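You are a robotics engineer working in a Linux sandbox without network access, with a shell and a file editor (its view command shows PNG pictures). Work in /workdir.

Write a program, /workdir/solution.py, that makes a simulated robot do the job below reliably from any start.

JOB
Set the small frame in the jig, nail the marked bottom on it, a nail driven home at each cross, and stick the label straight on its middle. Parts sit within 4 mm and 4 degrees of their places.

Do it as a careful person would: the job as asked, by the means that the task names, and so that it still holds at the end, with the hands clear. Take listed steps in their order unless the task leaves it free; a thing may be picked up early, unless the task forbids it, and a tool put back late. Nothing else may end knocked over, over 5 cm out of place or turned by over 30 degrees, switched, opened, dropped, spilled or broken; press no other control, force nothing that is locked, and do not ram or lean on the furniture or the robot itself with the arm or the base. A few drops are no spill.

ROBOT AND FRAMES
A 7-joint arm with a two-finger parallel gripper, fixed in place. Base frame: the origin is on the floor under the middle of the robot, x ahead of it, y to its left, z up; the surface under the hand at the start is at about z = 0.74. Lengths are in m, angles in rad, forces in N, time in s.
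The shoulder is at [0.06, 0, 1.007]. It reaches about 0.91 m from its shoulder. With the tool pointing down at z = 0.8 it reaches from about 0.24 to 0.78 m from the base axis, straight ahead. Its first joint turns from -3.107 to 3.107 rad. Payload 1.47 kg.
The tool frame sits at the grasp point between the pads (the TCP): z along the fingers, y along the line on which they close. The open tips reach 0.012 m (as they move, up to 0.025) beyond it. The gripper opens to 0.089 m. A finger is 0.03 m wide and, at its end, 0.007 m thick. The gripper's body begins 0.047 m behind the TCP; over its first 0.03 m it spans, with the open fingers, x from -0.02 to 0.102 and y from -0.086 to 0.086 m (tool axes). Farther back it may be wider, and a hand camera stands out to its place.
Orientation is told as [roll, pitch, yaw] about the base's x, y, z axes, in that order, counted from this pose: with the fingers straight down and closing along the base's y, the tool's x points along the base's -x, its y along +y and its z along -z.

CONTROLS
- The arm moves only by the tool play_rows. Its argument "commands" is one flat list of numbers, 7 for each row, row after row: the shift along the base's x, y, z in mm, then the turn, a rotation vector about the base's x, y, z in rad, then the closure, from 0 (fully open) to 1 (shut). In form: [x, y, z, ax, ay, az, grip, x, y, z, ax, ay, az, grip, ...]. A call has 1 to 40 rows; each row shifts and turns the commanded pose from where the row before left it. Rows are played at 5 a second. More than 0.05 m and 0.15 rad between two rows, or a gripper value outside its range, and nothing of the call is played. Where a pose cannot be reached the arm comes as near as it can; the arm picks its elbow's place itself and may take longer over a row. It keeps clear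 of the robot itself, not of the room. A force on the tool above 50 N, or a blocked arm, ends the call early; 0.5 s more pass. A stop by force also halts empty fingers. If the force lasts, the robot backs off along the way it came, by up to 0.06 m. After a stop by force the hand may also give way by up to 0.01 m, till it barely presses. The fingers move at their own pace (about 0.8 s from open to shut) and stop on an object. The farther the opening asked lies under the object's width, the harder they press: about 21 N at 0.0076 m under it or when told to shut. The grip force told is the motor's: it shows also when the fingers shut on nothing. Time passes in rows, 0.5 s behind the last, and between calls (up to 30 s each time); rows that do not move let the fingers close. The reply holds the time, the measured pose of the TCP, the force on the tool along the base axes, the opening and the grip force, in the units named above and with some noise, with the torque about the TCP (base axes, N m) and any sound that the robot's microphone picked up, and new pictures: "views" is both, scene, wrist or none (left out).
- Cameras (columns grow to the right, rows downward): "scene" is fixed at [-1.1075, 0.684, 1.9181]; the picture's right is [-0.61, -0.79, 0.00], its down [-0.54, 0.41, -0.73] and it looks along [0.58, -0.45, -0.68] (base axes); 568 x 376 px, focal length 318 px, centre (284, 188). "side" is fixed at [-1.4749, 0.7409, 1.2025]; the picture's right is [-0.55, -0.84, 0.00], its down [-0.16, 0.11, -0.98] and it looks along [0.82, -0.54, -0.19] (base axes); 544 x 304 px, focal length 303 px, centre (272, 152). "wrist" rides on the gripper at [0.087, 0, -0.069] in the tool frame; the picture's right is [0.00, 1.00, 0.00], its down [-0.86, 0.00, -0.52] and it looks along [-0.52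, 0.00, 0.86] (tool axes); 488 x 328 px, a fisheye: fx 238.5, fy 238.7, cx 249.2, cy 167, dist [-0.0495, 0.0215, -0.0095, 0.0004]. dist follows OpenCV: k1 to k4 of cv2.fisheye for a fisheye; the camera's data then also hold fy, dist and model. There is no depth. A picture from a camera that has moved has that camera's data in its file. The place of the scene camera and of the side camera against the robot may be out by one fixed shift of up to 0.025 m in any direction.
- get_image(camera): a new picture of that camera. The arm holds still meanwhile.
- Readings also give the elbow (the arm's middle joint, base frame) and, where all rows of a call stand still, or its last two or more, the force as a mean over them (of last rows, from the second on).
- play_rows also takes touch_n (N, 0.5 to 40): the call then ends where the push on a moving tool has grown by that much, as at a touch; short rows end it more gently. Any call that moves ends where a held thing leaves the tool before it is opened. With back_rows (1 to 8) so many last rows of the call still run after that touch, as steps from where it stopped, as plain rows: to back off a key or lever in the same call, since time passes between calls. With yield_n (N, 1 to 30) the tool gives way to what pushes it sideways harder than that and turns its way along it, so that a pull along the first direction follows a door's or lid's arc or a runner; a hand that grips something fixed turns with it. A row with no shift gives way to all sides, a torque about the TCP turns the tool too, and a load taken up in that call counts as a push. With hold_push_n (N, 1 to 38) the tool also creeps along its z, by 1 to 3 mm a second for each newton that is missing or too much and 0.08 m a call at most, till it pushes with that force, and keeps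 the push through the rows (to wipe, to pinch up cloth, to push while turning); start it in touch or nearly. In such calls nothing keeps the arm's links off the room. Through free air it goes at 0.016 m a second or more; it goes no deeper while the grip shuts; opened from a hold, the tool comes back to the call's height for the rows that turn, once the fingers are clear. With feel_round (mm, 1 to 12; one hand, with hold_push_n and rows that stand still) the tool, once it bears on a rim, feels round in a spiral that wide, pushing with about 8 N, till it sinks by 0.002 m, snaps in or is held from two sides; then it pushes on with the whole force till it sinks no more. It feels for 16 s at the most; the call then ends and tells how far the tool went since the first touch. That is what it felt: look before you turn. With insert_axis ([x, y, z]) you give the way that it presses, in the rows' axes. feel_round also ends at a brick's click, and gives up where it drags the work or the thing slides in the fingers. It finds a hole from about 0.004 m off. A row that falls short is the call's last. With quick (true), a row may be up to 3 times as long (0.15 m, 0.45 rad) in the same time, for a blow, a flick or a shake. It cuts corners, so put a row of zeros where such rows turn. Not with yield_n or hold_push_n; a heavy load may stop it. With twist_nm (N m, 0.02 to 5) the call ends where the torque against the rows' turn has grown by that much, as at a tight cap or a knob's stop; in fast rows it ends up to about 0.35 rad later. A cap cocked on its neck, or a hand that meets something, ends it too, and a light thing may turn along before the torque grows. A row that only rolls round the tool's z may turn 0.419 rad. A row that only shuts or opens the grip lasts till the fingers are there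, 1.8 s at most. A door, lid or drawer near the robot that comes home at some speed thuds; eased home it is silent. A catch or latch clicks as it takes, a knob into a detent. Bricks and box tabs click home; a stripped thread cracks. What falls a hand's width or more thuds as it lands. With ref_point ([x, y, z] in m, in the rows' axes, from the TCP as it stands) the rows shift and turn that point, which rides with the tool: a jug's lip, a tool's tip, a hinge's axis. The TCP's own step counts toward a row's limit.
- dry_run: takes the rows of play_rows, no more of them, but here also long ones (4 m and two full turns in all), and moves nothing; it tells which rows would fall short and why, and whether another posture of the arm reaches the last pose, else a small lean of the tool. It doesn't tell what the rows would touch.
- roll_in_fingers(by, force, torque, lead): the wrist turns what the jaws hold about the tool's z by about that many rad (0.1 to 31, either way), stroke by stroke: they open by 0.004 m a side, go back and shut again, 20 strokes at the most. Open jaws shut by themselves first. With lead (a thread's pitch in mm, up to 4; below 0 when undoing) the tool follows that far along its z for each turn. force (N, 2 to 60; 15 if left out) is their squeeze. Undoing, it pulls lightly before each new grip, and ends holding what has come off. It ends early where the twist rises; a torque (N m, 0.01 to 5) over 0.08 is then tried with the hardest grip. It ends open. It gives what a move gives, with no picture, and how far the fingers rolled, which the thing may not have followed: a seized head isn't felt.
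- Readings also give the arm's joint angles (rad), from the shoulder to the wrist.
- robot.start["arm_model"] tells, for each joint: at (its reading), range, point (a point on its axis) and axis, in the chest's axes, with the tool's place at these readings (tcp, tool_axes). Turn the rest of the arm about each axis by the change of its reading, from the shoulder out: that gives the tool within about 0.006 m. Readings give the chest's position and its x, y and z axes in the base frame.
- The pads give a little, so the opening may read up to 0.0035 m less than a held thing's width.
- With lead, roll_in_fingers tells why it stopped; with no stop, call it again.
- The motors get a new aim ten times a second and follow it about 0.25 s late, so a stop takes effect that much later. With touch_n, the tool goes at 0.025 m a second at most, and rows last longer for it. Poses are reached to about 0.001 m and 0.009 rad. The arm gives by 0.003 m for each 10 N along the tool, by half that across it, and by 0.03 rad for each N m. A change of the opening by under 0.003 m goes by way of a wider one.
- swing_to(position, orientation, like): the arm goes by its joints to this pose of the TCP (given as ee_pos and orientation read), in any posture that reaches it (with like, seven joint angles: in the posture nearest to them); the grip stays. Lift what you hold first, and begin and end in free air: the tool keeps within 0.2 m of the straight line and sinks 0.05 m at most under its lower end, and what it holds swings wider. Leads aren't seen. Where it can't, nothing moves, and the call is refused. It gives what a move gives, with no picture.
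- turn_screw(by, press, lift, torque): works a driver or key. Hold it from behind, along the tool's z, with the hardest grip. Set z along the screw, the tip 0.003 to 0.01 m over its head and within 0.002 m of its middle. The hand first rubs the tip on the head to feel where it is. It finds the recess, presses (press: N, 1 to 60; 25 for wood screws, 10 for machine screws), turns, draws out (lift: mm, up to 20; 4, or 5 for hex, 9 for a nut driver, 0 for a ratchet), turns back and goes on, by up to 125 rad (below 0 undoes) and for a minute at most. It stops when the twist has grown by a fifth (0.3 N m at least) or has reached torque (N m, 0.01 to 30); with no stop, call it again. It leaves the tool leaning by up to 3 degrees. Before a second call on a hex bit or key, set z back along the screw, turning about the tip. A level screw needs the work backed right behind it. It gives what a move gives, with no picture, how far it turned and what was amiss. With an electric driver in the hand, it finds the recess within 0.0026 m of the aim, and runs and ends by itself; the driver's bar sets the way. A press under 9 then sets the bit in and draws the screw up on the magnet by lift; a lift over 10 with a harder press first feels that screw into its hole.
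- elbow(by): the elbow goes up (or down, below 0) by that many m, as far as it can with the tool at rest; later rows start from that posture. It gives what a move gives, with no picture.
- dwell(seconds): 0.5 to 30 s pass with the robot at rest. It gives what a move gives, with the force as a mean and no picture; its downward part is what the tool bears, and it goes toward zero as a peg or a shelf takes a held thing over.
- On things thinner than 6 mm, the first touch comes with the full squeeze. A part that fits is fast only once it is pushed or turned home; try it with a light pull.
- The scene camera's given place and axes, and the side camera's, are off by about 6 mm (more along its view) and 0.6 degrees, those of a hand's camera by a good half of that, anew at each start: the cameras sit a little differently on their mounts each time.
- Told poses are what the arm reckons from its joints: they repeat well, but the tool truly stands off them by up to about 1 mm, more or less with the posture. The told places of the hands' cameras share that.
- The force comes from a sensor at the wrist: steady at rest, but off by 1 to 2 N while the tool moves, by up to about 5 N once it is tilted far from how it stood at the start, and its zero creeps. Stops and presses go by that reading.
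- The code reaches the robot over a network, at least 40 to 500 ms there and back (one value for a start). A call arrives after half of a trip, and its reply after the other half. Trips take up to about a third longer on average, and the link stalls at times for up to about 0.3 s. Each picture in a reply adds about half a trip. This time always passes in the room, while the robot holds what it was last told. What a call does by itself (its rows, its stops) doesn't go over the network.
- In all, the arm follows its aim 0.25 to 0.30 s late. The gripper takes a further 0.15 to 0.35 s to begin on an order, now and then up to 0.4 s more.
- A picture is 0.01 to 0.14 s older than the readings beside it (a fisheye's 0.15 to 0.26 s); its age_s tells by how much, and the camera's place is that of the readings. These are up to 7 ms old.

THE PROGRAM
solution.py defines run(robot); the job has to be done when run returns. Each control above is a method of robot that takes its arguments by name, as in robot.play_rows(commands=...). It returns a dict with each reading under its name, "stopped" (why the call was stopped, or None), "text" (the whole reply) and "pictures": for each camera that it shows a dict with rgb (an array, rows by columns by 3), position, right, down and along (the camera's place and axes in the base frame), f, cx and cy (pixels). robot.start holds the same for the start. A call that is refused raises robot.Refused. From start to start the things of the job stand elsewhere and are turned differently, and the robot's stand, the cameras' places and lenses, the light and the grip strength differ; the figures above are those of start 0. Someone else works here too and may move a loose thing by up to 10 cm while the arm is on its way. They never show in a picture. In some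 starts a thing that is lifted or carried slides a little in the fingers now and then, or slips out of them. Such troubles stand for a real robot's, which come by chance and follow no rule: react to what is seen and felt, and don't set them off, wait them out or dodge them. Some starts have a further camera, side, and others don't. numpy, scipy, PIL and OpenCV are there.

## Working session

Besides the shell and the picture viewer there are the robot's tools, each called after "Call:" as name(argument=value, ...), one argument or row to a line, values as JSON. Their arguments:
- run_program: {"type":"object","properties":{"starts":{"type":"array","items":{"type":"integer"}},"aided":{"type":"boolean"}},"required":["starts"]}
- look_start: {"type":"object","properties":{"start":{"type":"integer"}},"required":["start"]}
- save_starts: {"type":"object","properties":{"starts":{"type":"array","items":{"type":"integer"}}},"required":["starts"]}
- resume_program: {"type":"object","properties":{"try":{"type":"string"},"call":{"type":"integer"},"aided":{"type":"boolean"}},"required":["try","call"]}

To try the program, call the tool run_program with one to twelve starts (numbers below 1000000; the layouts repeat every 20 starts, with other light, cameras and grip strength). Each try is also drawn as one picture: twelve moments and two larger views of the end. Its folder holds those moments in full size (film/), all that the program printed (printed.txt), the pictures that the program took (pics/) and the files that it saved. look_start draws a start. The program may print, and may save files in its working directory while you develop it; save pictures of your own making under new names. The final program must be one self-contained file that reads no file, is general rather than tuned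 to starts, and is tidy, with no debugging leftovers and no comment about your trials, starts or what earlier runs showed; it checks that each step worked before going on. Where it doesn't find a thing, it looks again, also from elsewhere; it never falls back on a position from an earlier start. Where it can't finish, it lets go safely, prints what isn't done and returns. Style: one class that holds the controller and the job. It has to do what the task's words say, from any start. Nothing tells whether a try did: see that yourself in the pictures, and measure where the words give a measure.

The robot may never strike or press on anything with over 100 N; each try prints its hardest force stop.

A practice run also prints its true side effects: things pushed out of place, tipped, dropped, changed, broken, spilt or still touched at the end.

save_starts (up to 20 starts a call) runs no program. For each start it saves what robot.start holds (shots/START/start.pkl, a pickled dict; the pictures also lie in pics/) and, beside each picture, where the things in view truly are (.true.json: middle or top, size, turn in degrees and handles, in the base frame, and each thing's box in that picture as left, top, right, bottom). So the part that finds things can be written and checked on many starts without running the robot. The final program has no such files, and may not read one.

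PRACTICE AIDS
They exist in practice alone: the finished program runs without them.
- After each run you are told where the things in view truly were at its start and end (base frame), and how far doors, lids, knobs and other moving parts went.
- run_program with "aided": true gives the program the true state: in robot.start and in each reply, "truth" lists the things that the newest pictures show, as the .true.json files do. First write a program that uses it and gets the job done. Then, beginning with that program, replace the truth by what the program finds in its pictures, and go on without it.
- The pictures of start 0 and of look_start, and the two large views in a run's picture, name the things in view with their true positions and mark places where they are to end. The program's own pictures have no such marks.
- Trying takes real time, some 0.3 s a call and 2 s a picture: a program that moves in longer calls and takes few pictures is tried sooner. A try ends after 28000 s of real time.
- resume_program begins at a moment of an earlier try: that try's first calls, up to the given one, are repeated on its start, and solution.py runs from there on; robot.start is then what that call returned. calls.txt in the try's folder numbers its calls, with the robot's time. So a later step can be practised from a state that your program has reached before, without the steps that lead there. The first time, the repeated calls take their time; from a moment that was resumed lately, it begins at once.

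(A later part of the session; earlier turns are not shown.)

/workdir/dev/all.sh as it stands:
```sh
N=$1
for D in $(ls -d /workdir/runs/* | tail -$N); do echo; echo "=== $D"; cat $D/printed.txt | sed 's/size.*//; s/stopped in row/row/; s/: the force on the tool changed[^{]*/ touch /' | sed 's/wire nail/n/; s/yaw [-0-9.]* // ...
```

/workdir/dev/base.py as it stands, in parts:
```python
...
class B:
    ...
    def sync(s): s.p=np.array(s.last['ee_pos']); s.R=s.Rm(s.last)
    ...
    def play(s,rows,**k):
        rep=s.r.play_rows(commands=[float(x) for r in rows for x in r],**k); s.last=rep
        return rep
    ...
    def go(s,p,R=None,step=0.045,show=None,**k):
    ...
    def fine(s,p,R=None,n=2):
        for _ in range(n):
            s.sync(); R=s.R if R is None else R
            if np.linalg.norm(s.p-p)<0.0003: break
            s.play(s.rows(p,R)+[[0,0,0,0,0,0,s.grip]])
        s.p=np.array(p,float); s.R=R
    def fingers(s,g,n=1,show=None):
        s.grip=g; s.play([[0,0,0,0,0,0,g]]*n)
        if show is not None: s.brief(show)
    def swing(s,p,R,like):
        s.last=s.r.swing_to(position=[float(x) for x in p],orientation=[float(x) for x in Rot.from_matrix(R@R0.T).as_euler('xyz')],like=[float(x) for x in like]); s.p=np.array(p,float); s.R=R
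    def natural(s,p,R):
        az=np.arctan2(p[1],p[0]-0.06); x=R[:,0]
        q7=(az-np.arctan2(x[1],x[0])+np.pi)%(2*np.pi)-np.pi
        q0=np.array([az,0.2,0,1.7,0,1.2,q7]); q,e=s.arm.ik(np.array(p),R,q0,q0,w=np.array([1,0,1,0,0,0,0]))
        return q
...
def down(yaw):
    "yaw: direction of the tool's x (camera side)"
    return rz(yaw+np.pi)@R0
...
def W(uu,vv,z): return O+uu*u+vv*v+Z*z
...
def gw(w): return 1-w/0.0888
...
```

Call:
run_program(
  starts=[20,40,60,80,100,120],
  aided=true,
)

```text
start 20: the program ran to its end; ended at 41 s after 26 calls; force stops 0; side effects: none; picture: runs/021_start20/film.png
truly, at the start (base frame, m): small frame middle [0.034, 0.636, 0.763], turned -62.0 degrees; marked bottom middle [0.154, 0.748, 0.788], turned -45.0 degrees; paper label middle [0.655, 0.373, 0.816], turned -27.0 degrees; peen hammer middle [0.436, 0.17, 0.788], turned -45.0 degrees
truly, at the end (base frame, m): small frame middle [0.034, 0.636, 0.763], turned -62.0 degrees; marked bottom middle [0.154, 0.748, 0.788], turned -45.0 degrees; paper label middle [0.655, 0.373, 0.816], turned -27.0 degrees; leaflet middle [0.48, 0.782, 0.873], turned -48.0 degrees
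shut t9.9 J(245.7,-5.7,805.9) F(0.4,-0.0,-0.1) M(-0.00,0.06,0.00) w3.6 g24.7  
        wire nail J(-264.1,15.0,810) yaw -45.0 tilt 2 z [0.797, 0.824]
STOP touch t20.3 J(-263.7,15.2,835.6) F(0.6,-0.1,0.2) M(0.02,0.09,0.00) w3.6 g24.8 stopped in row 8: the force on the tool changed by as much as was aske 
load t22.1 J(-264.1,14.9,835.3) F(0.2,0.2,5.8) M(0.10,0.06,0.00) w3.3 g24.8  
        wire nail J(-264.9,15.8,804) yaw -45.0 tilt 3 z [0.791, 0.817]
push t23.5 J(-264.9,14.9,835.6) F(0.2,0.7,6.9) M(0.04,0.06,0.00) w3.6 g25.1  
        wire nail J(-264.9,15.8,804) yaw -45.0 tilt 3 z [0.791, 0.817]
push t24.9 J(-265.1,14.8,835.5) F(-0.0,-0.2,9.1) M(0.04,0.05,0.00) w3.6 g25.9  
        wire nail J(-264.9,15.8,804) yaw -45.0 tilt 4 z [0.791, 0.817]
push t26.4 J(-265.8,14.8,835.4) F(0.1,-0.3,9.6) M(0.08,0.08,-0.01) w3.6 g25.1  
        wire nail J(-264.9,15.8,804) yaw -45.0 tilt 5 z [0.79, 0.817]
push t27.7 J(-265.6,14.6,835.3) F(0.0,-0.3,10.4) M(0.08,0.06,-0.01) w3.6 g24.6  
        wire nail J(-265.6,15.0,804) yaw -45.0 tilt 6 z [0.79, 0.817]
push t29.1 J(-265.7,14.8,834.3) F(-0.2,-1.2,11.3) M(0.01,0.01,0.00) w3.6 g24.5  
        wire nail J(-264.9,15.8,803) yaw -45.0 tilt 5 z [0.789, 0.816]
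push t30.6 J(-266.1,14.8,833.3) F(-0.2,-0.9,11.0) M(0.01,-0.04,0.00) w3.6 g24.7  
        wire nail J(-264.9,15.8,803) yaw -45.0 tilt 5 z [0.789, 0.816]
push t31.9 J(-265.9,14.7,833.2) F(-0.5,-0.8,11.7) M(0.04,0.01,0.00) w3.6 g24.7  
        wire nail J(-264.9,15.8,802) yaw -45.0 tilt 5 z [0.789, 0.816]
push t33.3 J(-266.1,14.6,832.9) F(0.4,-0.8,12.8) M(0.02,0.01,-0.01) w3.6 g24.5  
        wire nail J(-264.9,15.8,802) yaw -45.0 tilt 6 z [0.789, 0.815]
push t34.7 J(-266.1,14.8,832.7) F(0.4,-1.5,14.2) M(0.01,0.04,-0.01) w3.6 g24.7  
        wire nail J(-264.9,15.8,802) yaw -45.0 tilt 5 z [0.789, 0.815]
push t36.1 J(-266.3,15.1,831.3) F(1.0,-1.1,14.4) M(-0.01,-0.01,-0.01) w3.6 g24.6  
        wire nail J(-265.6,16.5,802) yaw -45.0 tilt 5 z [0.789, 0.815]
push t37.5 J(-265.3,15.3,827.7) F(0.6,-0.9,11.2) M(0.03,0.03,0.00) w3.3 g24.7  
        wire nail J(-264.9,15.8,803) yaw -45.0 tilt 3 z [0.789, 0.816]
unload t38.9 J(-264.4,15.1,827.4) F(-0.3,0.0,3.5) M(0.06,0.06,0.00) w3.3 g24.7  
        wire nail J(-264.9,15.8,804) yaw -45.0 tilt 3 z [0.791, 0.817]
open t40.1 J(-263.6,15.1,824.2) F(0.3,-0.3,0.8) M(0.05,0.09,0.00) w11.9 g0.0  
        wire nail J(-259.2,-15.4,741) yaw -24.0 tilt 88 z [0.738, 0.744]

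start 40: the program ran to its end; ended at 36 s after 24 calls; force stops 0; side effects: none; picture: runs/021_start40/film.png
truly, at the start (base frame, m): small frame middle [0.034, 0.636, 0.763], turned -62.0 degrees; marked bottom middle [0.154, 0.748, 0.788], turned -45.0 degrees; paper label middle [0.655, 0.373, 0.816], turned -27.0 degrees; peen hammer middle [0.436, 0.17, 0.788], turned -45.0 degrees
truly, at the end (base frame, m): small frame middle [0.034, 0.636, 0.763], turned -62.0 degrees; marked bottom middle [0.154, 0.748, 0.788], turned -45.0 degrees; paper label middle [0.655, 0.373, 0.816], turned -27.0 degrees; leaflet middle [0.48, 0.782, 0.873], turned -48.0 degrees
shut t9.6 J(245.7,-5.3,805.5) F(-0.2,-0.0,-0.3) M(0.01,-0.04,0.00) w3.1 g21.5  
        wire nail J(-263.4,15.8,810) yaw -45.0 tilt 2 z [0.796, 0.823]
STOP touch t17.7 J(-263.3,14.9,835.5) F(-0.1,-0.1,0.5) M(0.00,-0.03,0.00) w3.1 g20.8 stopped in row 8: the force on the tool changed by as much as was aske 
load t19.5 J(-264.7,14.8,835.1) F(-0.0,-0.1,5.3) M(-0.02,0.01,0.00) w3.6 g21.1  
        wire nail J(-264.1,15.0,804) yaw -45.0 tilt 5 z [0.791, 0.817]
push t20.9 J(-264.7,14.6,835.1) F(0.0,0.5,6.2) M(0.00,-0.06,0.00) w3.6 g21.4  
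        wire nail J(-264.1,15.0,804) yaw -45.0 tilt 5 z [0.791, 0.817]
push t22.2 J(-264.5,14.4,835.0) F(-0.2,0.1,8.2) M(-0.01,0.04,0.00) w3.6 g20.8  
        wire nail J(-264.1,15.0,804) yaw -45.0 tilt 5 z [0.79, 0.817]
push t23.6 J(-265.1,14.4,834.7) F(0.3,-0.4,9.4) M(-0.01,-0.02,0.00) w3.6 g20.6  
        wire nail J(-264.1,15.0,804) yaw -45.0 tilt 6 z [0.79, 0.817]
push t25.1 J(-265.1,14.4,834.4) F(0.1,-0.5,10.2) M(0.00,0.00,0.00) w3.6 g21.0  
        wire nail J(-264.1,15.0,804) yaw -45.0 tilt 6 z [0.79, 0.817]
push t26.4 J(-264.7,14.3,833.0) F(-0.0,-0.3,10.2) M(0.00,-0.01,0.00) w3.6 g20.6  
        wire nail J(-264.1,15.0,803) yaw -45.0 tilt 6 z [0.789, 0.816]
push t27.8 J(-264.8,14.4,832.8) F(-0.3,-0.4,10.5) M(-0.02,-0.05,0.00) w3.6 g19.9  
        wire nail J(-264.1,15.0,802) yaw -45.0 tilt 6 z [0.789, 0.816]
push t29.2 J(-264.9,14.5,832.5) F(0.0,-0.9,11.6) M(-0.05,-0.06,0.01) w3.6 g20.8  
        wire nail J(-264.1,15.0,802) yaw -45.0 tilt 6 z [0.789, 0.815]
push t30.6 J(-265.1,14.8,832.0) F(0.4,-0.9,12.5) M(-0.04,-0.07,0.01) w3.6 g20.6  
        wire nail J(-264.1,15.0,802) yaw -45.0 tilt 6 z [0.789, 0.815]
push t32.0 J(-263.8,14.8,826.8) F(1.1,-0.6,9.7) M(0.01,-0.08,0.00) w3.1 g21.4  
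        wire nail J(-264.1,15.0,804) yaw -45.0 tilt 4 z [0.791, 0.817]
unload t33.4 J(-263.8,15.0,827.0) F(0.9,-1.1,2.9) M(-0.01,-0.02,0.00) w3.1 g20.3  
        wire nail J(-264.1,15.0,804) yaw -45.0 tilt 3 z [0.791, 0.817]
open t34.8 J(-263.4,14.5,825.7) F(0.3,-0.2,0.7) M(-0.00,0.03,0.00) w12.0 g0.0

start 60: the program ran to its end; ended at 41 s after 22 calls; force stops 0; side effects: none; picture: runs/021_start60/film.png
truly, at the start (base frame, m): small frame middle [0.034, 0.636, 0.763], turned -62.0 degrees; marked bottom middle [0.154, 0.748, 0.788], turned -45.0 degrees; paper label middle [0.655, 0.373, 0.816], turned -27.0 degrees; peen hammer middle [0.436, 0.17, 0.788], turned -45.0 degrees
truly, at the end (base frame, m): small frame middle [0.034, 0.636, 0.763], turned -62.0 degrees; marked bottom middle [0.154, 0.748, 0.788], turned -45.0 degrees; paper label middle [0.655, 0.373, 0.816], turned -27.0 degrees; leaflet middle [0.48, 0.782, 0.873], turned -48.0 degrees
shut t9.7 J(245.2,-5.0,806.1) F(-0.1,-0.1,0.1) M(0.02,-0.02,0.00) w3.5 g25.1  
        wire nail J(-262.7,16.5,810) yaw -45.0 tilt 3 z [0.797, 0.823]
STOP touch t20.6 J(-263.6,15.7,835.6) F(0.0,-0.3,0.3) M(0.03,-0.01,0.00) w3.5 g25.2 stopped in row 9: the force on the tool changed by as much as was aske 
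load t22.7 J(-264.4,15.6,835.7) F(-0.1,-0.4,5.8) M(-0.01,-0.01,0.01) w3.5 g25.2  
        wire nail J(-263.4,15.8,804) yaw -45.0 tilt 4 z [0.791, 0.817]
push t24.3 J(-264.7,15.2,835.5) F(-0.8,0.3,7.7) M(0.06,-0.01,0.01) w3.5 g24.7  
        wire nail J(-264.1,15.0,804) yaw -45.0 tilt 5 z [0.79, 0.817]
push t25.9 J(-265.2,15.0,835.4) F(-0.1,-0.9,8.7) M(-0.01,-0.02,0.00) w3.5 g23.9  
        wire nail J(-264.9,15.8,804) yaw -45.0 tilt 6 z [0.79, 0.817]
push t27.5 J(-265.2,14.7,835.3) F(-0.2,-0.4,10.2) M(0.08,-0.02,0.00) w3.5 g25.0  
        wire nail J(-264.9,15.8,804) yaw -45.0 tilt 7 z [0.79, 0.817]
push t29.1 J(-265.4,14.8,834.6) F(-0.3,-0.7,10.8) M(0.05,-0.05,0.00) w3.5 g24.7  
        wire nail J(-266.3,15.8,803) yaw -45.0 tilt 5 z [0.789, 0.816]
push t30.7 J(-265.6,15.0,834.4) F(0.0,-1.7,11.5) M(-0.01,-0.06,0.00) w3.5 g25.3  
        wire nail J(-266.3,15.8,802) yaw -45.0 tilt 4 z [0.789, 0.816]
push t32.3 J(-265.7,14.9,832.7) F(0.1,-0.9,10.9) M(0.04,-0.01,0.00) w3.1 g25.1  
        wire nail J(-266.3,15.8,803) yaw -45.0 tilt 5 z [0.789, 0.816]
push t33.9 J(-265.6,15.1,832.0) F(0.2,-0.9,11.1) M(0.04,-0.01,0.01) w3.1 g25.2  
        wire nail J(-266.3,15.8,803) yaw -45.0 tilt 4 z [0.789, 0.816]
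push t35.5 J(-265.1,14.8,829.5) F(-0.1,-1.3,10.3) M(0.01,0.01,0.00) w3.1 g25.5  
        wire nail J(-265.6,15.0,803) yaw -45.0 tilt 5 z [0.789, 0.816]
unload t37.1 J(-263.6,15.1,828.8) F(-0.8,-0.4,2.1) M(0.02,0.06,0.00) w3.1 g24.8  
        wire nail J(-264.1,15.0,804) yaw -45.0 tilt 5 z [0.791, 0.817]
open t39.5 J(-263.9,15.1,827.8) F(0.0,-0.2,0.5) M(0.04,0.04,0.01) w12.1 g0.1  
        wire nail J(-259.2,-15.4,741) yaw -28.0 tilt 88 z [0.738, 0.744]

start 80: the program ran to its end; ended at 46 s after 25 calls; force stops 0; side effects: none; picture: runs/021_start80/film.png
truly, at the start (base frame, m): small frame middle [0.034, 0.636, 0.763], turned -62.0 degrees; marked bottom middle [0.154, 0.748, 0.788], turned -45.0 degrees; paper label middle [0.655, 0.373, 0.816], turned -27.0 degrees; peen hammer middle [0.436, 0.17, 0.788], turned -45.0 degrees
truly, at the end (base frame, m): small frame middle [0.034, 0.636, 0.763], turned -62.0 degrees; marked bottom middle [0.154, 0.748, 0.788], turned -45.0 degrees; leaflet middle [0.48, 0.782, 0.873], turned -48.0 degrees
shut t11.5 J(245.1,-4.3,806.5) F(0.5,0.3,0.5) M(-0.04,0.08,0.00) w3.6 g24.9  
        wire nail J(-263.4,15.8,810) yaw -45.0 tilt 3 z [0.797, 0.824]
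STOP touch t21.2 J(-263.1,15.7,836.6) F(0.2,0.1,0.5) M(-0.00,0.04,0.00) w3.6 g24.8 stopped in row 8: the force on the tool changed by as much as was aske 
load t23.3 J(-264.4,15.4,836.1) F(0.4,0.5,5.5) M(0.01,0.02,0.00) w3.6 g24.4  
        wire nail J(-264.1,15.0,804) yaw -46.0 tilt 5 z [0.791, 0.817]
push t25.0 J(-264.5,15.3,836.0) F(0.7,0.2,6.6) M(-0.01,0.01,0.00) w3.6 g24.6  
        wire nail J(-264.1,15.0,804) yaw -46.0 tilt 5 z [0.791, 0.817]
push t26.7 J(-264.9,15.3,835.9) F(0.6,0.0,7.7) M(-0.04,-0.02,0.00) w3.6 g25.3  
        wire nail J(-264.1,15.0,804) yaw -46.0 tilt 6 z [0.79, 0.817]
push t28.4 J(-266.3,15.4,835.7) F(0.5,-0.3,9.6) M(-0.11,0.01,0.00) w3.6 g24.8  
        wire nail J(-264.1,15.0,804) yaw -46.0 tilt 8 z [0.79, 0.817]
push t30.1 J(-266.3,15.3,835.6) F(0.0,0.5,10.8) M(-0.07,0.03,0.00) w3.6 g24.5  
        wire nail J(-264.1,15.0,804) yaw -46.0 tilt 9 z [0.79, 0.817]
push t31.8 J(-265.8,15.3,834.9) F(-0.7,-0.2,11.5) M(-0.06,0.02,-0.01) w3.6 g24.8  
        wire nail J(-264.1,15.0,802) yaw -46.0 tilt 8 z [0.789, 0.816]
push t33.6 J(-266.0,15.2,834.7) F(0.0,-0.0,12.2) M(-0.04,0.04,0.00) w3.6 g25.3  
        wire nail J(-264.1,15.0,802) yaw -46.0 tilt 9 z [0.789, 0.816]
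push t35.2 J(-265.9,15.3,834.4) F(-0.1,-0.8,13.4) M(-0.08,0.06,-0.01) w3.6 g24.3  
        wire nail J(-264.1,15.0,802) yaw -46.0 tilt 9 z [0.789, 0.815]
push t37.0 J(-266.3,15.3,833.4) F(0.4,-0.4,13.3) M(-0.11,0.01,0.00) w3.6 g24.5  
        wire nail J(-264.9,15.8,802) yaw -46.0 tilt 8 z [0.789, 0.816]
push t38.6 J(-266.2,15.5,833.1) F(0.2,-1.2,14.5) M(-0.13,-0.00,0.00) w3.6 g24.8  
        wire nail J(-264.9,15.8,802) yaw -46.0 tilt 8 z [0.789, 0.815]
push t40.3 J(-265.6,16.0,830.7) F(0.9,-1.0,13.6) M(-0.08,-0.04,0.00) w3.2 g24.4  
        wire nail J(-264.9,15.8,803) yaw -46.0 tilt 5 z [0.789, 0.816]
unload t42.0 J(-264.6,15.8,829.8) F(-0.1,0.0,3.2) M(-0.01,0.01,0.00) w3.2 g24.1  
        wire nail J(-264.1,15.0,804) yaw -46.0 tilt 3 z [0.791, 0.817]
open t43.5 J(-263.3,15.5,828.1) F(0.1,0.0,1.0) M(-0.01,0.03,-0.01) w12.0 g0.0

start 100: the program ran to its end; ended at 39 s after 22 calls; force stops 0; side effects: none; picture: runs/021_start100/film.png
truly, at the start (base frame, m): small frame middle [0.034, 0.636, 0.763], turned -62.0 degrees; marked bottom middle [0.154, 0.748, 0.788], turned -45.0 degrees; paper label middle [0.655, 0.373, 0.816], turned -27.0 degrees; peen hammer middle [0.436, 0.17, 0.788], turned -45.0 degrees; label feeder middle [0.679, 0.42, 0.777], turned -27.0 degrees
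truly, at the end (base frame, m): small frame middle [0.034, 0.636, 0.763], turned -62.0 degrees; marked bottom middle [0.154, 0.748, 0.788], turned -45.0 degrees; paper label middle [0.655, 0.373, 0.816], turned -27.0 degrees; leaflet middle [0.48, 0.782, 0.873], turned -48.0 degrees
shut t10.5 J(245.3,-5.0,805.6) F(-0.2,-0.4,0.2) M(0.04,-0.05,0.00) w3.6 g19.4  
        wire nail J(-263.4,15.8,812) yaw -45.0 tilt 2 z [0.799, 0.825]
touch t21.1 J(-263.7,15.5,833.6) F(-0.4,-0.0,0.0) M(0.01,-0.06,0.00) w3.2 g19.2  
load t23.0 J(-264.6,15.1,833.4) F(-0.2,0.2,5.8) M(0.01,0.03,0.00) w3.2 g19.0  
        wire nail J(-263.4,15.8,804) yaw -45.0 tilt 4 z [0.791, 0.817]
push t24.5 J(-265.3,15.1,833.3) F(-0.3,0.1,6.7) M(0.01,-0.04,0.00) w3.6 g19.3  
        wire nail J(-264.9,15.8,804) yaw -45.0 tilt 5 z [0.791, 0.817]
push t26.0 J(-265.1,15.0,833.2) F(-1.0,-0.1,8.0) M(0.05,-0.08,0.00) w3.6 g18.8  
        wire nail J(-264.1,15.0,804) yaw -45.0 tilt 5 z [0.791, 0.817]
push t27.5 J(-265.2,15.0,833.2) F(-0.8,-0.5,9.2) M(0.03,-0.03,-0.01) w3.6 g19.1  
        wire nail J(-264.1,15.0,804) yaw -45.0 tilt 5 z [0.79, 0.817]
push t29.1 J(-265.6,14.7,832.8) F(-0.6,-0.8,10.3) M(0.02,-0.11,-0.01) w3.6 g19.3  
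        wire nail J(-264.1,15.0,804) yaw -45.0 tilt 5 z [0.79, 0.817]
push t30.6 J(-265.3,14.8,831.5) F(-0.3,-0.5,10.3) M(-0.01,-0.06,-0.01) w3.6 g19.1  
        wire nail J(-264.1,15.0,802) yaw -45.0 tilt 5 z [0.789, 0.816]
push t32.1 J(-265.3,15.0,831.2) F(0.1,-0.9,11.8) M(-0.04,-0.07,-0.01) w3.6 g19.1  
        wire nail J(-264.1,16.5,802) yaw -45.0 tilt 5 z [0.789, 0.816]
push t33.6 J(-264.6,15.1,828.0) F(0.4,-0.9,10.3) M(-0.01,-0.06,-0.01) w3.2 g19.0  
        wire nail J(-263.4,15.8,804) yaw -45.0 tilt 4 z [0.79, 0.817]
unload t35.2 J(-264.4,15.4,828.2) F(-0.4,-0.8,3.0) M(0.03,-0.04,-0.01) w3.2 g18.1  
        wire nail J(-263.4,15.8,804) yaw -45.0 tilt 4 z [0.791, 0.817]
open t36.7 J(-263.6,15.2,826.2) F(-0.4,-0.3,1.0) M(0.01,-0.08,0.00) w12.1 g0.0  {'heard': 'thud'}
        wire nail J(-267.0,-13.2,741) yaw -57.0 tilt 88 z [0.738, 0.744]

start 120: the program ran to its end; ended at 44 s after 26 calls; force stops 0; side effects: none; picture: runs/021_start120/film.png
truly, at the start (base frame, m): small frame middle [0.034, 0.636, 0.763], turned -62.0 degrees; marked bottom middle [0.154, 0.748, 0.788], turned -45.0 degrees; paper label middle [0.655, 0.373, 0.816], turned -27.0 degrees; peen hammer middle [0.436, 0.17, 0.788], turned -45.0 degrees
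truly, at the end (base frame, m): small frame middle [0.034, 0.636, 0.763], turned -62.0 degrees; marked bottom middle [0.154, 0.748, 0.788], turned -45.0 degrees; paper label middle [0.655, 0.373, 0.816], turned -27.0 degrees; leaflet middle [0.48, 0.782, 0.873], turned -48.0 degrees
shut t10.2 J(244.5,-5.7,805.3) F(0.2,0.1,0.1) M(-0.04,0.05,0.00) w3.6 g24.9  
        wire nail J(-264.1,15.0,810) yaw -45.0 tilt 5 z [0.796, 0.823]
STOP touch t20.6 J(-264.4,15.0,835.4) F(0.4,-0.1,0.4) M(-0.04,0.04,0.00) w3.6 g24.8 stopped in row 9: the force on the tool changed by as much as was aske 
load t22.5 J(-264.6,14.4,835.1) F(0.4,1.1,5.9) M(0.01,0.01,0.00) w3.6 g24.9  
        wire nail J(-264.9,14.3,804) yaw -45.0 tilt 6 z [0.791, 0.817]
push t24.1 J(-265.1,14.4,835.0) F(0.6,0.0,7.3) M(-0.04,-0.04,0.01) w3.6 g25.4  
        wire nail J(-264.9,14.3,804) yaw -45.0 tilt 7 z [0.79, 0.817]
push t25.6 J(-265.0,14.1,835.0) F(-0.1,0.6,8.0) M(-0.03,-0.03,0.00) w3.6 g25.0  
        wire nail J(-264.9,14.3,804) yaw -45.0 tilt 7 z [0.79, 0.817]
push t27.1 J(-265.2,14.0,834.6) F(0.5,0.0,10.1) M(-0.06,-0.01,0.01) w3.6 g24.6  
        wire nail J(-264.9,14.3,804) yaw -45.0 tilt 7 z [0.79, 0.817]
push t28.6 J(-265.9,14.0,834.5) F(0.1,-0.1,10.9) M(-0.04,-0.00,0.00) w3.6 g24.8  
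        wire nail J(-264.9,14.3,804) yaw -45.0 tilt 9 z [0.79, 0.817]
push t30.1 J(-266.1,13.7,833.6) F(-0.2,-0.5,11.1) M(-0.03,-0.00,-0.01) w3.6 g24.4  
        wire nail J(-265.6,15.0,802) yaw -45.0 tilt 9 z [0.789, 0.816]
push t31.6 J(-266.2,13.7,833.3) F(0.1,-0.8,12.2) M(-0.03,-0.04,0.01) w3.6 g25.6  
        wire nail J(-265.6,15.0,802) yaw -45.0 tilt 9 z [0.789, 0.816]
push t33.2 J(-266.3,14.2,832.3) F(0.4,-0.9,12.7) M(-0.07,-0.06,0.01) w3.6 g25.3  
        wire nail J(-265.6,15.0,802) yaw -45.0 tilt 8 z [0.789, 0.816]
push t34.7 J(-266.3,14.3,832.1) F(0.6,-1.5,13.7) M(-0.08,-0.08,0.00) w3.6 g24.6  
        wire nail J(-265.6,15.0,802) yaw -45.0 tilt 8 z [0.789, 0.816]
push t36.2 J(-266.5,14.4,831.9) F(0.8,-1.9,14.9) M(-0.08,-0.08,0.00) w3.6 g24.8  
        wire nail J(-265.6,15.0,802) yaw -45.0 tilt 8 z [0.789, 0.815]
push t37.8 J(-266.0,14.6,830.4) F(1.3,-2.0,15.1) M(-0.08,-0.08,0.00) w3.6 g25.7  
        wire nail J(-265.6,15.0,802) yaw -45.0 tilt 7 z [0.789, 0.815]
push t39.3 J(-265.3,15.0,827.3) F(1.4,-0.9,13.5) M(-0.01,-0.04,0.01) w3.2 g25.3  
        wire nail J(-265.6,15.0,803) yaw -45.0 tilt 4 z [0.789, 0.816]
unload t40.8 J(-264.4,14.3,826.6) F(0.2,0.4,2.3) M(-0.07,-0.01,0.01) w3.2 g24.7  
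        wire nail J(-264.9,14.3,804) yaw -45.0 tilt 4 z [0.791, 0.817]
open t42.3 J(-264.5,14.3,825.7) F(0.1,0.2,0.9) M(-0.06,0.04,0.00) w12.0 g0.1
```

```bash
cd /workdir; bash dev/all.sh 6
```

```text
=== /workdir/runs/021_start100

shut t10.5 J(245.3,-5.0,805.6) F(-0.2,-0.4,0.2) w3.6 g19.4 | n J(-263.4,15.8,812) tilt 2 z [0.799, 0.825]
touch t21.1 J(-263.7,15.5,833.6) F(-0.4,-0.0,0.0) w3.2 g19.2 
load t23.0 J(-264.6,15.1,833.4) F(-0.2,0.2,5.8) w3.2 g19.0 | n J(-263.4,15.8,804) tilt 4 z [0.791, 0.817]
push t24.5 J(-265.3,15.1,833.3) F(-0.3,0.1,6.7) w3.6 g19.3 | n J(-264.9,15.8,804) tilt 5 z [0.791, 0.817]
push t26.0 J(-265.1,15.0,833.2) F(-1.0,-0.1,8.0) w3.6 g18.8 | n J(-264.1,15.0,804) tilt 5 z [0.791, 0.817]
push t27.5 J(-265.2,15.0,833.2) F(-0.8,-0.5,9.2) w3.6 g19.1 | n J(-264.1,15.0,804) tilt 5 z [0.79, 0.817]
push t29.1 J(-265.6,14.7,832.8) F(-0.6,-0.8,10.3) w3.6 g19.3 | n J(-264.1,15.0,804) tilt 5 z [0.79, 0.817]
push t30.6 J(-265.3,14.8,831.5) F(-0.3,-0.5,10.3) w3.6 g19.1 | n J(-264.1,15.0,802) tilt 5 z [0.789, 0.816]
push t32.1 J(-265.3,15.0,831.2) F(0.1,-0.9,11.8) w3.6 g19.1 | n J(-264.1,16.5,802) tilt 5 z [0.789, 0.816]
push t33.6 J(-264.6,15.1,828.0) F(0.4,-0.9,10.3) w3.2 g19.0 | n J(-263.4,15.8,804) tilt 4 z [0.79, 0.817]
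unload t35.2 J(-264.4,15.4,828.2) F(-0.4,-0.8,3.0) w3.2 g18.1 | n J(-263.4,15.8,804) tilt 4 z [0.791, 0.817]
open t36.7 J(-263.6,15.2,826.2) F(-0.4,-0.3,1.0) w12.1 g0.0 {'heard': 'thud'} | n J(-267.0,-13.2,741) tilt 88 z [0.738, 0.744]
=== /workdir/runs/021_start120

shut t10.2 J(244.5,-5.7,805.3) F(0.2,0.1,0.1) w3.6 g24.9 | n J(-264.1,15.0,810) tilt 5 z [0.796, 0.823]
STOP touch t20.6 J(-264.4,15.0,835.4) F(0.4,-0.1,0.4) w3.6 g24.8 row 9 touch 
load t22.5 J(-264.6,14.4,835.1) F(0.4,1.1,5.9) w3.6 g24.9 | n J(-264.9,14.3,804) tilt 6 z [0.791, 0.817]
push t24.1 J(-265.1,14.4,835.0) F(0.6,0.0,7.3) w3.6 g25.4 | n J(-264.9,14.3,804) tilt 7 z [0.79, 0.817]
push t25.6 J(-265.0,14.1,835.0) F(-0.1,0.6,8.0) w3.6 g25.0 | n J(-264.9,14.3,804) tilt 7 z [0.79, 0.817]
push t27.1 J(-265.2,14.0,834.6) F(0.5,0.0,10.1) w3.6 g24.6 | n J(-264.9,14.3,804) tilt 7 z [0.79, 0.817]
push t28.6 J(-265.9,14.0,834.5) F(0.1,-0.1,10.9) w3.6 g24.8 | n J(-264.9,14.3,804) tilt 9 z [0.79, 0.817]
push t30.1 J(-266.1,13.7,833.6) F(-0.2,-0.5,11.1) w3.6 g24.4 | n J(-265.6,15.0,802) tilt 9 z [0.789, 0.816]
push t31.6 J(-266.2,13.7,833.3) F(0.1,-0.8,12.2) w3.6 g25.6 | n J(-265.6,15.0,802) tilt 9 z [0.789, 0.816]
push t33.2 J(-266.3,14.2,832.3) F(0.4,-0.9,12.7) w3.6 g25.3 | n J(-265.6,15.0,802) tilt 8 z [0.789, 0.816]
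push t34.7 J(-266.3,14.3,832.1) F(0.6,-1.5,13.7) w3.6 g24.6 | n J(-265.6,15.0,802) tilt 8 z [0.789, 0.816]
push t36.2 J(-266.5,14.4,831.9) F(0.8,-1.9,14.9) w3.6 g24.8 | n J(-265.6,15.0,802) tilt 8 z [0.789, 0.815]
push t37.8 J(-266.0,14.6,830.4) F(1.3,-2.0,15.1) w3.6 g25.7 | n J(-265.6,15.0,802) tilt 7 z [0.789, 0.815]
push t39.3 J(-265.3,15.0,827.3) F(1.4,-0.9,13.5) w3.2 g25.3 | n J(-265.6,15.0,803) tilt 4 z [0.789, 0.816]
unload t40.8 J(-264.4,14.3,826.6) F(0.2,0.4,2.3) w3.2 g24.7 | n J(-264.9,14.3,804) tilt 4 z [0.791, 0.817]
open t42.3 J(-264.5,14.3,825.7) F(0.1,0.2,0.9) w12.0 g0.1 
=== /workdir/runs/021_start20

shut t9.9 J(245.7,-5.7,805.9) F(0.4,-0.0,-0.1) w3.6 g24.7 | n J(-264.1,15.0,810) tilt 2 z [0.797, 0.824]
STOP touch t20.3 J(-263.7,15.2,835.6) F(0.6,-0.1,0.2) w3.6 g24.8 row 8 touch 
load t22.1 J(-264.1,14.9,835.3) F(0.2,0.2,5.8) w3.3 g24.8 | n J(-264.9,15.8,804) tilt 3 z [0.791, 0.817]
push t23.5 J(-264.9,14.9,835.6) F(0.2,0.7,6.9) w3.6 g25.1 | n J(-264.9,15.8,804) tilt 3 z [0.791, 0.817]
push t24.9 J(-265.1,14.8,835.5) F(-0.0,-0.2,9.1) w3.6 g25.9 | n J(-264.9,15.8,804) tilt 4 z [0.791, 0.817]
push t26.4 J(-265.8,14.8,835.4) F(0.1,-0.3,9.6) w3.6 g25.1 | n J(-264.9,15.8,804) tilt 5 z [0.79, 0.817]
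push t27.7 J(-265.6,14.6,835.3) F(0.0,-0.3,10.4) w3.6 g24.6 | n J(-265.6,15.0,804) tilt 6 z [0.79, 0.817]
push t29.1 J(-265.7,14.8,834.3) F(-0.2,-1.2,11.3) w3.6 g24.5 | n J(-264.9,15.8,803) tilt 5 z [0.789, 0.816]
push t30.6 J(-266.1,14.8,833.3) F(-0.2,-0.9,11.0) w3.6 g24.7 | n J(-264.9,15.8,803) tilt 5 z [0.789, 0.816]
push t31.9 J(-265.9,14.7,833.2) F(-0.5,-0.8,11.7) w3.6 g24.7 | n J(-264.9,15.8,802) tilt 5 z [0.789, 0.816]
push t33.3 J(-266.1,14.6,832.9) F(0.4,-0.8,12.8) w3.6 g24.5 | n J(-264.9,15.8,802) tilt 6 z [0.789, 0.815]
push t34.7 J(-266.1,14.8,832.7) F(0.4,-1.5,14.2) w3.6 g24.7 | n J(-264.9,15.8,802) tilt 5 z [0.789, 0.815]
push t36.1 J(-266.3,15.1,831.3) F(1.0,-1.1,14.4) w3.6 g24.6 | n J(-265.6,16.5,802) tilt 5 z [0.789, 0.815]
push t37.5 J(-265.3,15.3,827.7) F(0.6,-0.9,11.2) w3.3 g24.7 | n J(-264.9,15.8,803) tilt 3 z [0.789, 0.816]
unload t38.9 J(-264.4,15.1,827.4) F(-0.3,0.0,3.5) w3.3 g24.7 | n J(-264.9,15.8,804) tilt 3 z [0.791, 0.817]
open t40.1 J(-263.6,15.1,824.2) F(0.3,-0.3,0.8) w11.9 g0.0 | n J(-259.2,-15.4,741) tilt 88 z [0.738, 0.744]
=== /workdir/runs/021_start40

shut t9.6 J(245.7,-5.3,805.5) F(-0.2,-0.0,-0.3) w3.1 g21.5 | n J(-263.4,15.8,810) tilt 2 z [0.796, 0.823]
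STOP touch t17.7 J(-263.3,14.9,835.5) F(-0.1,-0.1,0.5) w3.1 g20.8 row 8 touch 
load t19.5 J(-264.7,14.8,835.1) F(-0.0,-0.1,5.3) w3.6 g21.1 | n J(-264.1,15.0,804) tilt 5 z [0.791, 0.817]
push t20.9 J(-264.7,14.6,835.1) F(0.0,0.5,6.2) w3.6 g21.4 | n J(-264.1,15.0,804) tilt 5 z [0.791, 0.817]
push t22.2 J(-264.5,14.4,835.0) F(-0.2,0.1,8.2) w3.6 g20.8 | n J(-264.1,15.0,804) tilt 5 z [0.79, 0.817]
push t23.6 J(-265.1,14.4,834.7) F(0.3,-0.4,9.4) w3.6 g20.6 | n J(-264.1,15.0,804) tilt 6 z [0.79, 0.817]
push t25.1 J(-265.1,14.4,834.4) F(0.1,-0.5,10.2) w3.6 g21.0 | n J(-264.1,15.0,804) tilt 6 z [0.79, 0.817]
push t26.4 J(-264.7,14.3,833.0) F(-0.0,-0.3,10.2) w3.6 g20.6 | n J(-264.1,15.0,803) tilt 6 z [0.789, 0.816]
push t27.8 J(-264.8,14.4,832.8) F(-0.3,-0.4,10.5) w3.6 g19.9 | n J(-264.1,15.0,802) tilt 6 z [0.789, 0.816]
push t29.2 J(-264.9,14.5,832.5) F(0.0,-0.9,11.6) w3.6 g20.8 | n J(-264.1,15.0,802) tilt 6 z [0.789, 0.815]
push t30.6 J(-265.1,14.8,832.0) F(0.4,-0.9,12.5) w3.6 g20.6 | n J(-264.1,15.0,802) tilt 6 z [0.789, 0.815]
push t32.0 J(-263.8,14.8,826.8) F(1.1,-0.6,9.7) w3.1 g21.4 | n J(-264.1,15.0,804) tilt 4 z [0.791, 0.817]
unload t33.4 J(-263.8,15.0,827.0) F(0.9,-1.1,2.9) w3.1 g20.3 | n J(-264.1,15.0,804) tilt 3 z [0.791, 0.817]
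open t34.8 J(-263.4,14.5,825.7) F(0.3,-0.2,0.7) w12.0 g0.0 
=== /workdir/runs/021_start60

shut t9.7 J(245.2,-5.0,806.1) F(-0.1,-0.1,0.1) w3.5 g25.1 | n J(-262.7,16.5,810) tilt 3 z [0.797, 0.823]
STOP touch t20.6 J(-263.6,15.7,835.6) F(0.0,-0.3,0.3) w3.5 g25.2 row 9 touch 
load t22.7 J(-264.4,15.6,835.7) F(-0.1,-0.4,5.8) w3.5 g25.2 | n J(-263.4,15.8,804) tilt 4 z [0.791, 0.817]
push t24.3 J(-264.7,15.2,835.5) F(-0.8,0.3,7.7) w3.5 g24.7 | n J(-264.1,15.0,804) tilt 5 z [0.79, 0.817]
push t25.9 J(-265.2,15.0,835.4) F(-0.1,-0.9,8.7) w3.5 g23.9 | n J(-264.9,15.8,804) tilt 6 z [0.79, 0.817]
push t27.5 J(-265.2,14.7,835.3) F(-0.2,-0.4,10.2) w3.5 g25.0 | n J(-264.9,15.8,804) tilt 7 z [0.79, 0.817]
push t29.1 J(-265.4,14.8,834.6) F(-0.3,-0.7,10.8) w3.5 g24.7 | n J(-266.3,15.8,803) tilt 5 z [0.789, 0.816]
push t30.7 J(-265.6,15.0,834.4) F(0.0,-1.7,11.5) w3.5 g25.3 | n J(-266.3,15.8,802) tilt 4 z [0.789, 0.816]
push t32.3 J(-265.7,14.9,832.7) F(0.1,-0.9,10.9) w3.1 g25.1 | n J(-266.3,15.8,803) tilt 5 z [0.789, 0.816]
push t33.9 J(-265.6,15.1,832.0) F(0.2,-0.9,11.1) w3.1 g25.2 | n J(-266.3,15.8,803) tilt 4 z [0.789, 0.816]
push t35.5 J(-265.1,14.8,829.5) F(-0.1,-1.3,10.3) w3.1 g25.5 | n J(-265.6,15.0,803) tilt 5 z [0.789, 0.816]
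unload t37.1 J(-263.6,15.1,828.8) F(-0.8,-0.4,2.1) w3.1 g24.8 | n J(-264.1,15.0,804) tilt 5 z [0.791, 0.817]
open t39.5 J(-263.9,15.1,827.8) F(0.0,-0.2,0.5) w12.1 g0.1 | n J(-259.2,-15.4,741) tilt 88 z [0.738, 0.744]
=== /workdir/runs/021_start80

shut t11.5 J(245.1,-4.3,806.5) F(0.5,0.3,0.5) w3.6 g24.9 | n J(-263.4,15.8,810) tilt 3 z [0.797, 0.824]
STOP touch t21.2 J(-263.1,15.7,836.6) F(0.2,0.1,0.5) w3.6 g24.8 row 8 touch 
load t23.3 J(-264.4,15.4,836.1) F(0.4,0.5,5.5) w3.6 g24.4 | n J(-264.1,15.0,804) tilt 5 z [0.791, 0.817]
push t25.0 J(-264.5,15.3,836.0) F(0.7,0.2,6.6) w3.6 g24.6 | n J(-264.1,15.0,804) tilt 5 z [0.791, 0.817]
push t26.7 J(-264.9,15.3,835.9) F(0.6,0.0,7.7) w3.6 g25.3 | n J(-264.1,15.0,804) tilt 6 z [0.79, 0.817]
push t28.4 J(-266.3,15.4,835.7) F(0.5,-0.3,9.6) w3.6 g24.8 | n J(-264.1,15.0,804) tilt 8 z [0.79, 0.817]
push t30.1 J(-266.3,15.3,835.6) F(0.0,0.5,10.8) w3.6 g24.5 | n J(-264.1,15.0,804) tilt 9 z [0.79, 0.817]
push t31.8 J(-265.8,15.3,834.9) F(-0.7,-0.2,11.5) w3.6 g24.8 | n J(-264.1,15.0,802) tilt 8 z [0.789, 0.816]
push t33.6 J(-266.0,15.2,834.7) F(0.0,-0.0,12.2) w3.6 g25.3 | n J(-264.1,15.0,802) tilt 9 z [0.789, 0.816]
push t35.2 J(-265.9,15.3,834.4) F(-0.1,-0.8,13.4) w3.6 g24.3 | n J(-264.1,15.0,802) tilt 9 z [0.789, 0.815]
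push t37.0 J(-266.3,15.3,833.4) F(0.4,-0.4,13.3) w3.6 g24.5 | n J(-264.9,15.8,802) tilt 8 z [0.789, 0.816]
push t38.6 J(-266.2,15.5,833.1) F(0.2,-1.2,14.5) w3.6 g24.8 | n J(-264.9,15.8,802) tilt 8 z [0.789, 0.815]
push t40.3 J(-265.6,16.0,830.7) F(0.9,-1.0,13.6) w3.2 g24.4 | n J(-264.9,15.8,803) tilt 5 z [0.789, 0.816]
unload t42.0 J(-264.6,15.8,829.8) F(-0.1,0.0,3.2) w3.2 g24.1 | n J(-264.1,15.0,804) tilt 3 z [0.791, 0.817]
open t43.5 J(-263.3,15.5,828.1) F(0.1,0.0,1.0) w12.0 g0.0 
```

```bash
cd /workdir; cat >> dev/base.py <<'EOF'
LOG=[]
def log(*a):
    LOG.append(' '.join(str(x) for x in a)); open('log.txt','w').write('\n'.join(LOG)+'\n')
def near(b,C,name='nail'):
    for t in b.last.get('truth',[]):
        if name in t['name'] and np.linalg.norm((np.array(t['centre'])-C)[:2])<0.02: return t
def ns(b,C):
    t=near(b,C)
    if t is None: return 'none'
    d=np.array(t['centre'])-C
    return f"n({d@u*1e3:.1f},{d@v*1e3:.1f}) tilt{t['tilt']} z{t['foot_top_z']}"
def st(b,C):
    r=b.last; d=np.array(r['ee_pos'])-C; F=np.array(r.get('mean force',r['force']))
    return f"T({d@u*1e3:.1f},{d@v*1e3:.1f},{d[2]*1e3:.1f}) F({F@u:.1f},{F@v:.1f},{F[2]:.1f}) w{r['gripper_width']*1e3:.1f} g{r['finger_force']} {(r['stopped'] or '')[:60]} {r.get('heard','')}"
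EOF
cat dev/base.py > solution.py; cat >> solution.py <<'EOF'
def run(robot):
    b=B(robot); b.brief=lambda *a:None
    R=down(a+np.pi/2); p=W(0.5,-0.085,0.9)
    b.swing(p,R,b.natural(p,R))
    L=0.003
    for (i,j,rows) in [(0,1,[117]),(1,1,[140,140]),(0,-1,[147]),(1,-1,[100,100]),(-1,-1,[70,140]),(-1,1,[140,70])]:
        off=-R[:,2]*(0.0232-L); d=0.016
        N=W(0.5448+0.042*i,-0.0853+0.02*j,0.7866)+off
        b.grip=gw(0.012)
        b.go(N+Z*0.06,R); b.go(N-R[:,2]*0.01,R); b.fine(N,R)
        b.fingers(1,3)
        b.go(b.p+Z*0.015,step=0.01); b.go(N+Z*0.06)
        C=W(0.035*j,0.04*i,0.791+0.0256)+off
        b.go(C+Z*0.06); b.go(C+Z*0.04,views='wrist')
        if b.last['gripper_width']<0.001: log('lost'); continue
        b.go(C+Z*(sum(rows)/1000-d)); b.fine(b.p.copy())
        b.play([[0,0,-x,0,0,0,1] for x in rows]+[[0,0,0,0,0,0,1]]*2,quick=True); s=st(b,C)+ns(b,C)
        b.sync(); b.fingers(gw(0.012),2);  b.sync(); b.go(b.p+Z*0.04); log(rows,s,'|',ns(b,C))
EOF
cat > dev/logs.sh <<'EOF'
for D in $(ls -d /workdir/runs/* | tail -$1); do echo "=== $(basename $D)"; cat $D/log.txt; done
EOF
```

```text
(no output)
```

Call:
run_program(
  starts=[0,20,100],
  aided=true,
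)

```text
start 0: the program ran to its end; ended at 140 s after 79 calls; force stops 5, the hardest at 64 N; side effects: none; picture: runs/022_start0/film.png
truly, at the start (base frame, m): small frame middle [0.034, 0.636, 0.763], turned -62.0 degrees; marked bottom middle [0.154, 0.748, 0.788], turned -45.0 degrees; paper label middle [0.655, 0.373, 0.816], turned -27.0 degrees; peen hammer middle [0.436, 0.17, 0.788], turned -45.0 degrees; label feeder middle [0.679, 0.42, 0.777], turned -27.0 degrees
truly, at the end (base frame, m): small frame middle [0.034, 0.636, 0.763], turned -62.0 degrees; marked bottom middle [0.197, 0.741, 0.788], turned -48.0 degrees; wire nail middle [0.158, 0.717, 0.792], turned -26.0 degrees; leaflet middle [0.48, 0.782, 0.873], turned -48.0 degrees

start 20: the program ran to its end; ended at 106 s after 67 calls; force stops 3, the hardest at 60 N; side effects: none; picture: runs/022_start20/film.png
truly, at the start (base frame, m): small frame middle [0.034, 0.636, 0.763], turned -62.0 degrees; marked bottom middle [0.154, 0.748, 0.788], turned -45.0 degrees; paper label middle [0.655, 0.373, 0.816], turned -27.0 degrees; peen hammer middle [0.436, 0.17, 0.788], turned -45.0 degrees
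truly, at the end (base frame, m): small frame middle [0.034, 0.636, 0.763], turned -62.0 degrees; marked bottom middle [0.187, 0.735, 0.788], turned -46.0 degrees; wire nail middle [0.399, 0.287, 0.741], turned -51.0 degrees; wire nail middle [0.318, 0.61, 0.753], turned -52.0 degrees; wire nail middle [0.161, 0.717, 0.792], turned -31.0 degrees; wire nail middle [0.334, 0.522, 0.753], turned 3.0 degrees; paper label middle [0.655, 0.373, 0.816], turned -27.0 degrees; leaflet middle [0.48, 0.782, 0.873], turned -48.0 degrees

start 100: the program ran to its end; ended at 119 s after 71 calls; force stops 3, the hardest at 56 N; side effects: none; picture: runs/022_start100/film.png
truly, at the start (base frame, m): small frame middle [0.034, 0.636, 0.763], turned -62.0 degrees; marked bottom middle [0.154, 0.748, 0.788], turned -45.0 degrees; paper label middle [0.655, 0.373, 0.816], turned -27.0 degrees; peen hammer middle [0.436, 0.17, 0.788], turned -45.0 degrees; label feeder middle [0.679, 0.42, 0.777], turned -27.0 degrees
truly, at the end (base frame, m): small frame middle [0.034, 0.636, 0.763], turned -62.0 degrees; marked bottom middle [0.187, 0.737, 0.788], turned -48.0 degrees; wire nail middle [0.313, 0.654, 0.741], turned -58.0 degrees; paper label middle [0.655, 0.373, 0.816], turned -27.0 degrees; leaflet middle [0.48, 0.782, 0.873], turned -48.0 degrees
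```

```bash
cd /workdir; bash dev/logs.sh 3
```

```text
=== 022_start0
[117] T(35.3,1.4,-32.4) F(15.0,-7.5,30.9) w4.8 g18.9  none | none
[140, 140] T(75.5,-5.1,-56.9) F(1.8,-0.7,3.2) w4.0 g18.4 stopped in row 2: the force on the tool passed its limit at  none | none
[147] T(75.4,-7.2,-21.0) F(0.1,-0.1,2.5) w2.7 g17.3 stopped in row 2: the force on the tool passed its limit at  none | none
[100, 100] T(124.5,-19.1,-41.8) F(2.8,-2.1,3.6) w3.2 g17.9 stopped in row 3: the force on the tool passed its limit at  none | none
[70, 140] T(41.6,-4.5,-21.5) F(-0.2,0.2,0.7) w3.6 g18.1 stopped in row 3: the force on the tool passed its limit at  none | none
[140, 70] T(-7.8,10.9,-21.0) F(0.6,-0.9,2.4) w2.7 g18.3 stopped in row 3: the force on the tool passed its limit at  n(-8.1,8.9) tilt6 z[0.791, 0.818] | none
=== 022_start100
[117] T(34.7,2.8,-33.3) F(13.6,-4.1,29.2) w4.3 g19.6  none | none
lost
[147] T(79.2,-9.0,-21.8) F(0.2,-0.1,2.3) w2.9 g18.3 stopped in row 2: the force on the tool passed its limit at  none | none
[100, 100] T(121.5,-27.1,-43.6) F(2.6,-1.6,3.1) w0.0 g17.6 stopped in row 3: the force on the tool passed its limit at  thudnone | none
[70, 140] T(40.3,-2.8,-22.0) F(1.1,-0.8,3.4) w3.2 g19.2 stopped in row 3: the force on the tool passed its limit at  none | none
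lost
=== 022_start20
lost
[140, 140] T(75.9,-8.5,-63.5) F(0.9,0.4,0.0) w3.3 g24.2 stopped in row 2: the force on the tool passed its limit at  none | none
lost
[100, 100] T(119.4,-18.6,-34.3) F(4.7,0.4,3.6) w4.3 g25.5 stopped in row 3: the force on the tool passed its limit at  none | none
lost
[140, 70] T(-6.6,14.5,-20.6) F(0.1,0.8,1.4) w2.6 g24.6 stopped in row 3: the force on the tool passed its limit at  n(-7.4,12.4) tilt14 z[0.792, 0.818] | none
```

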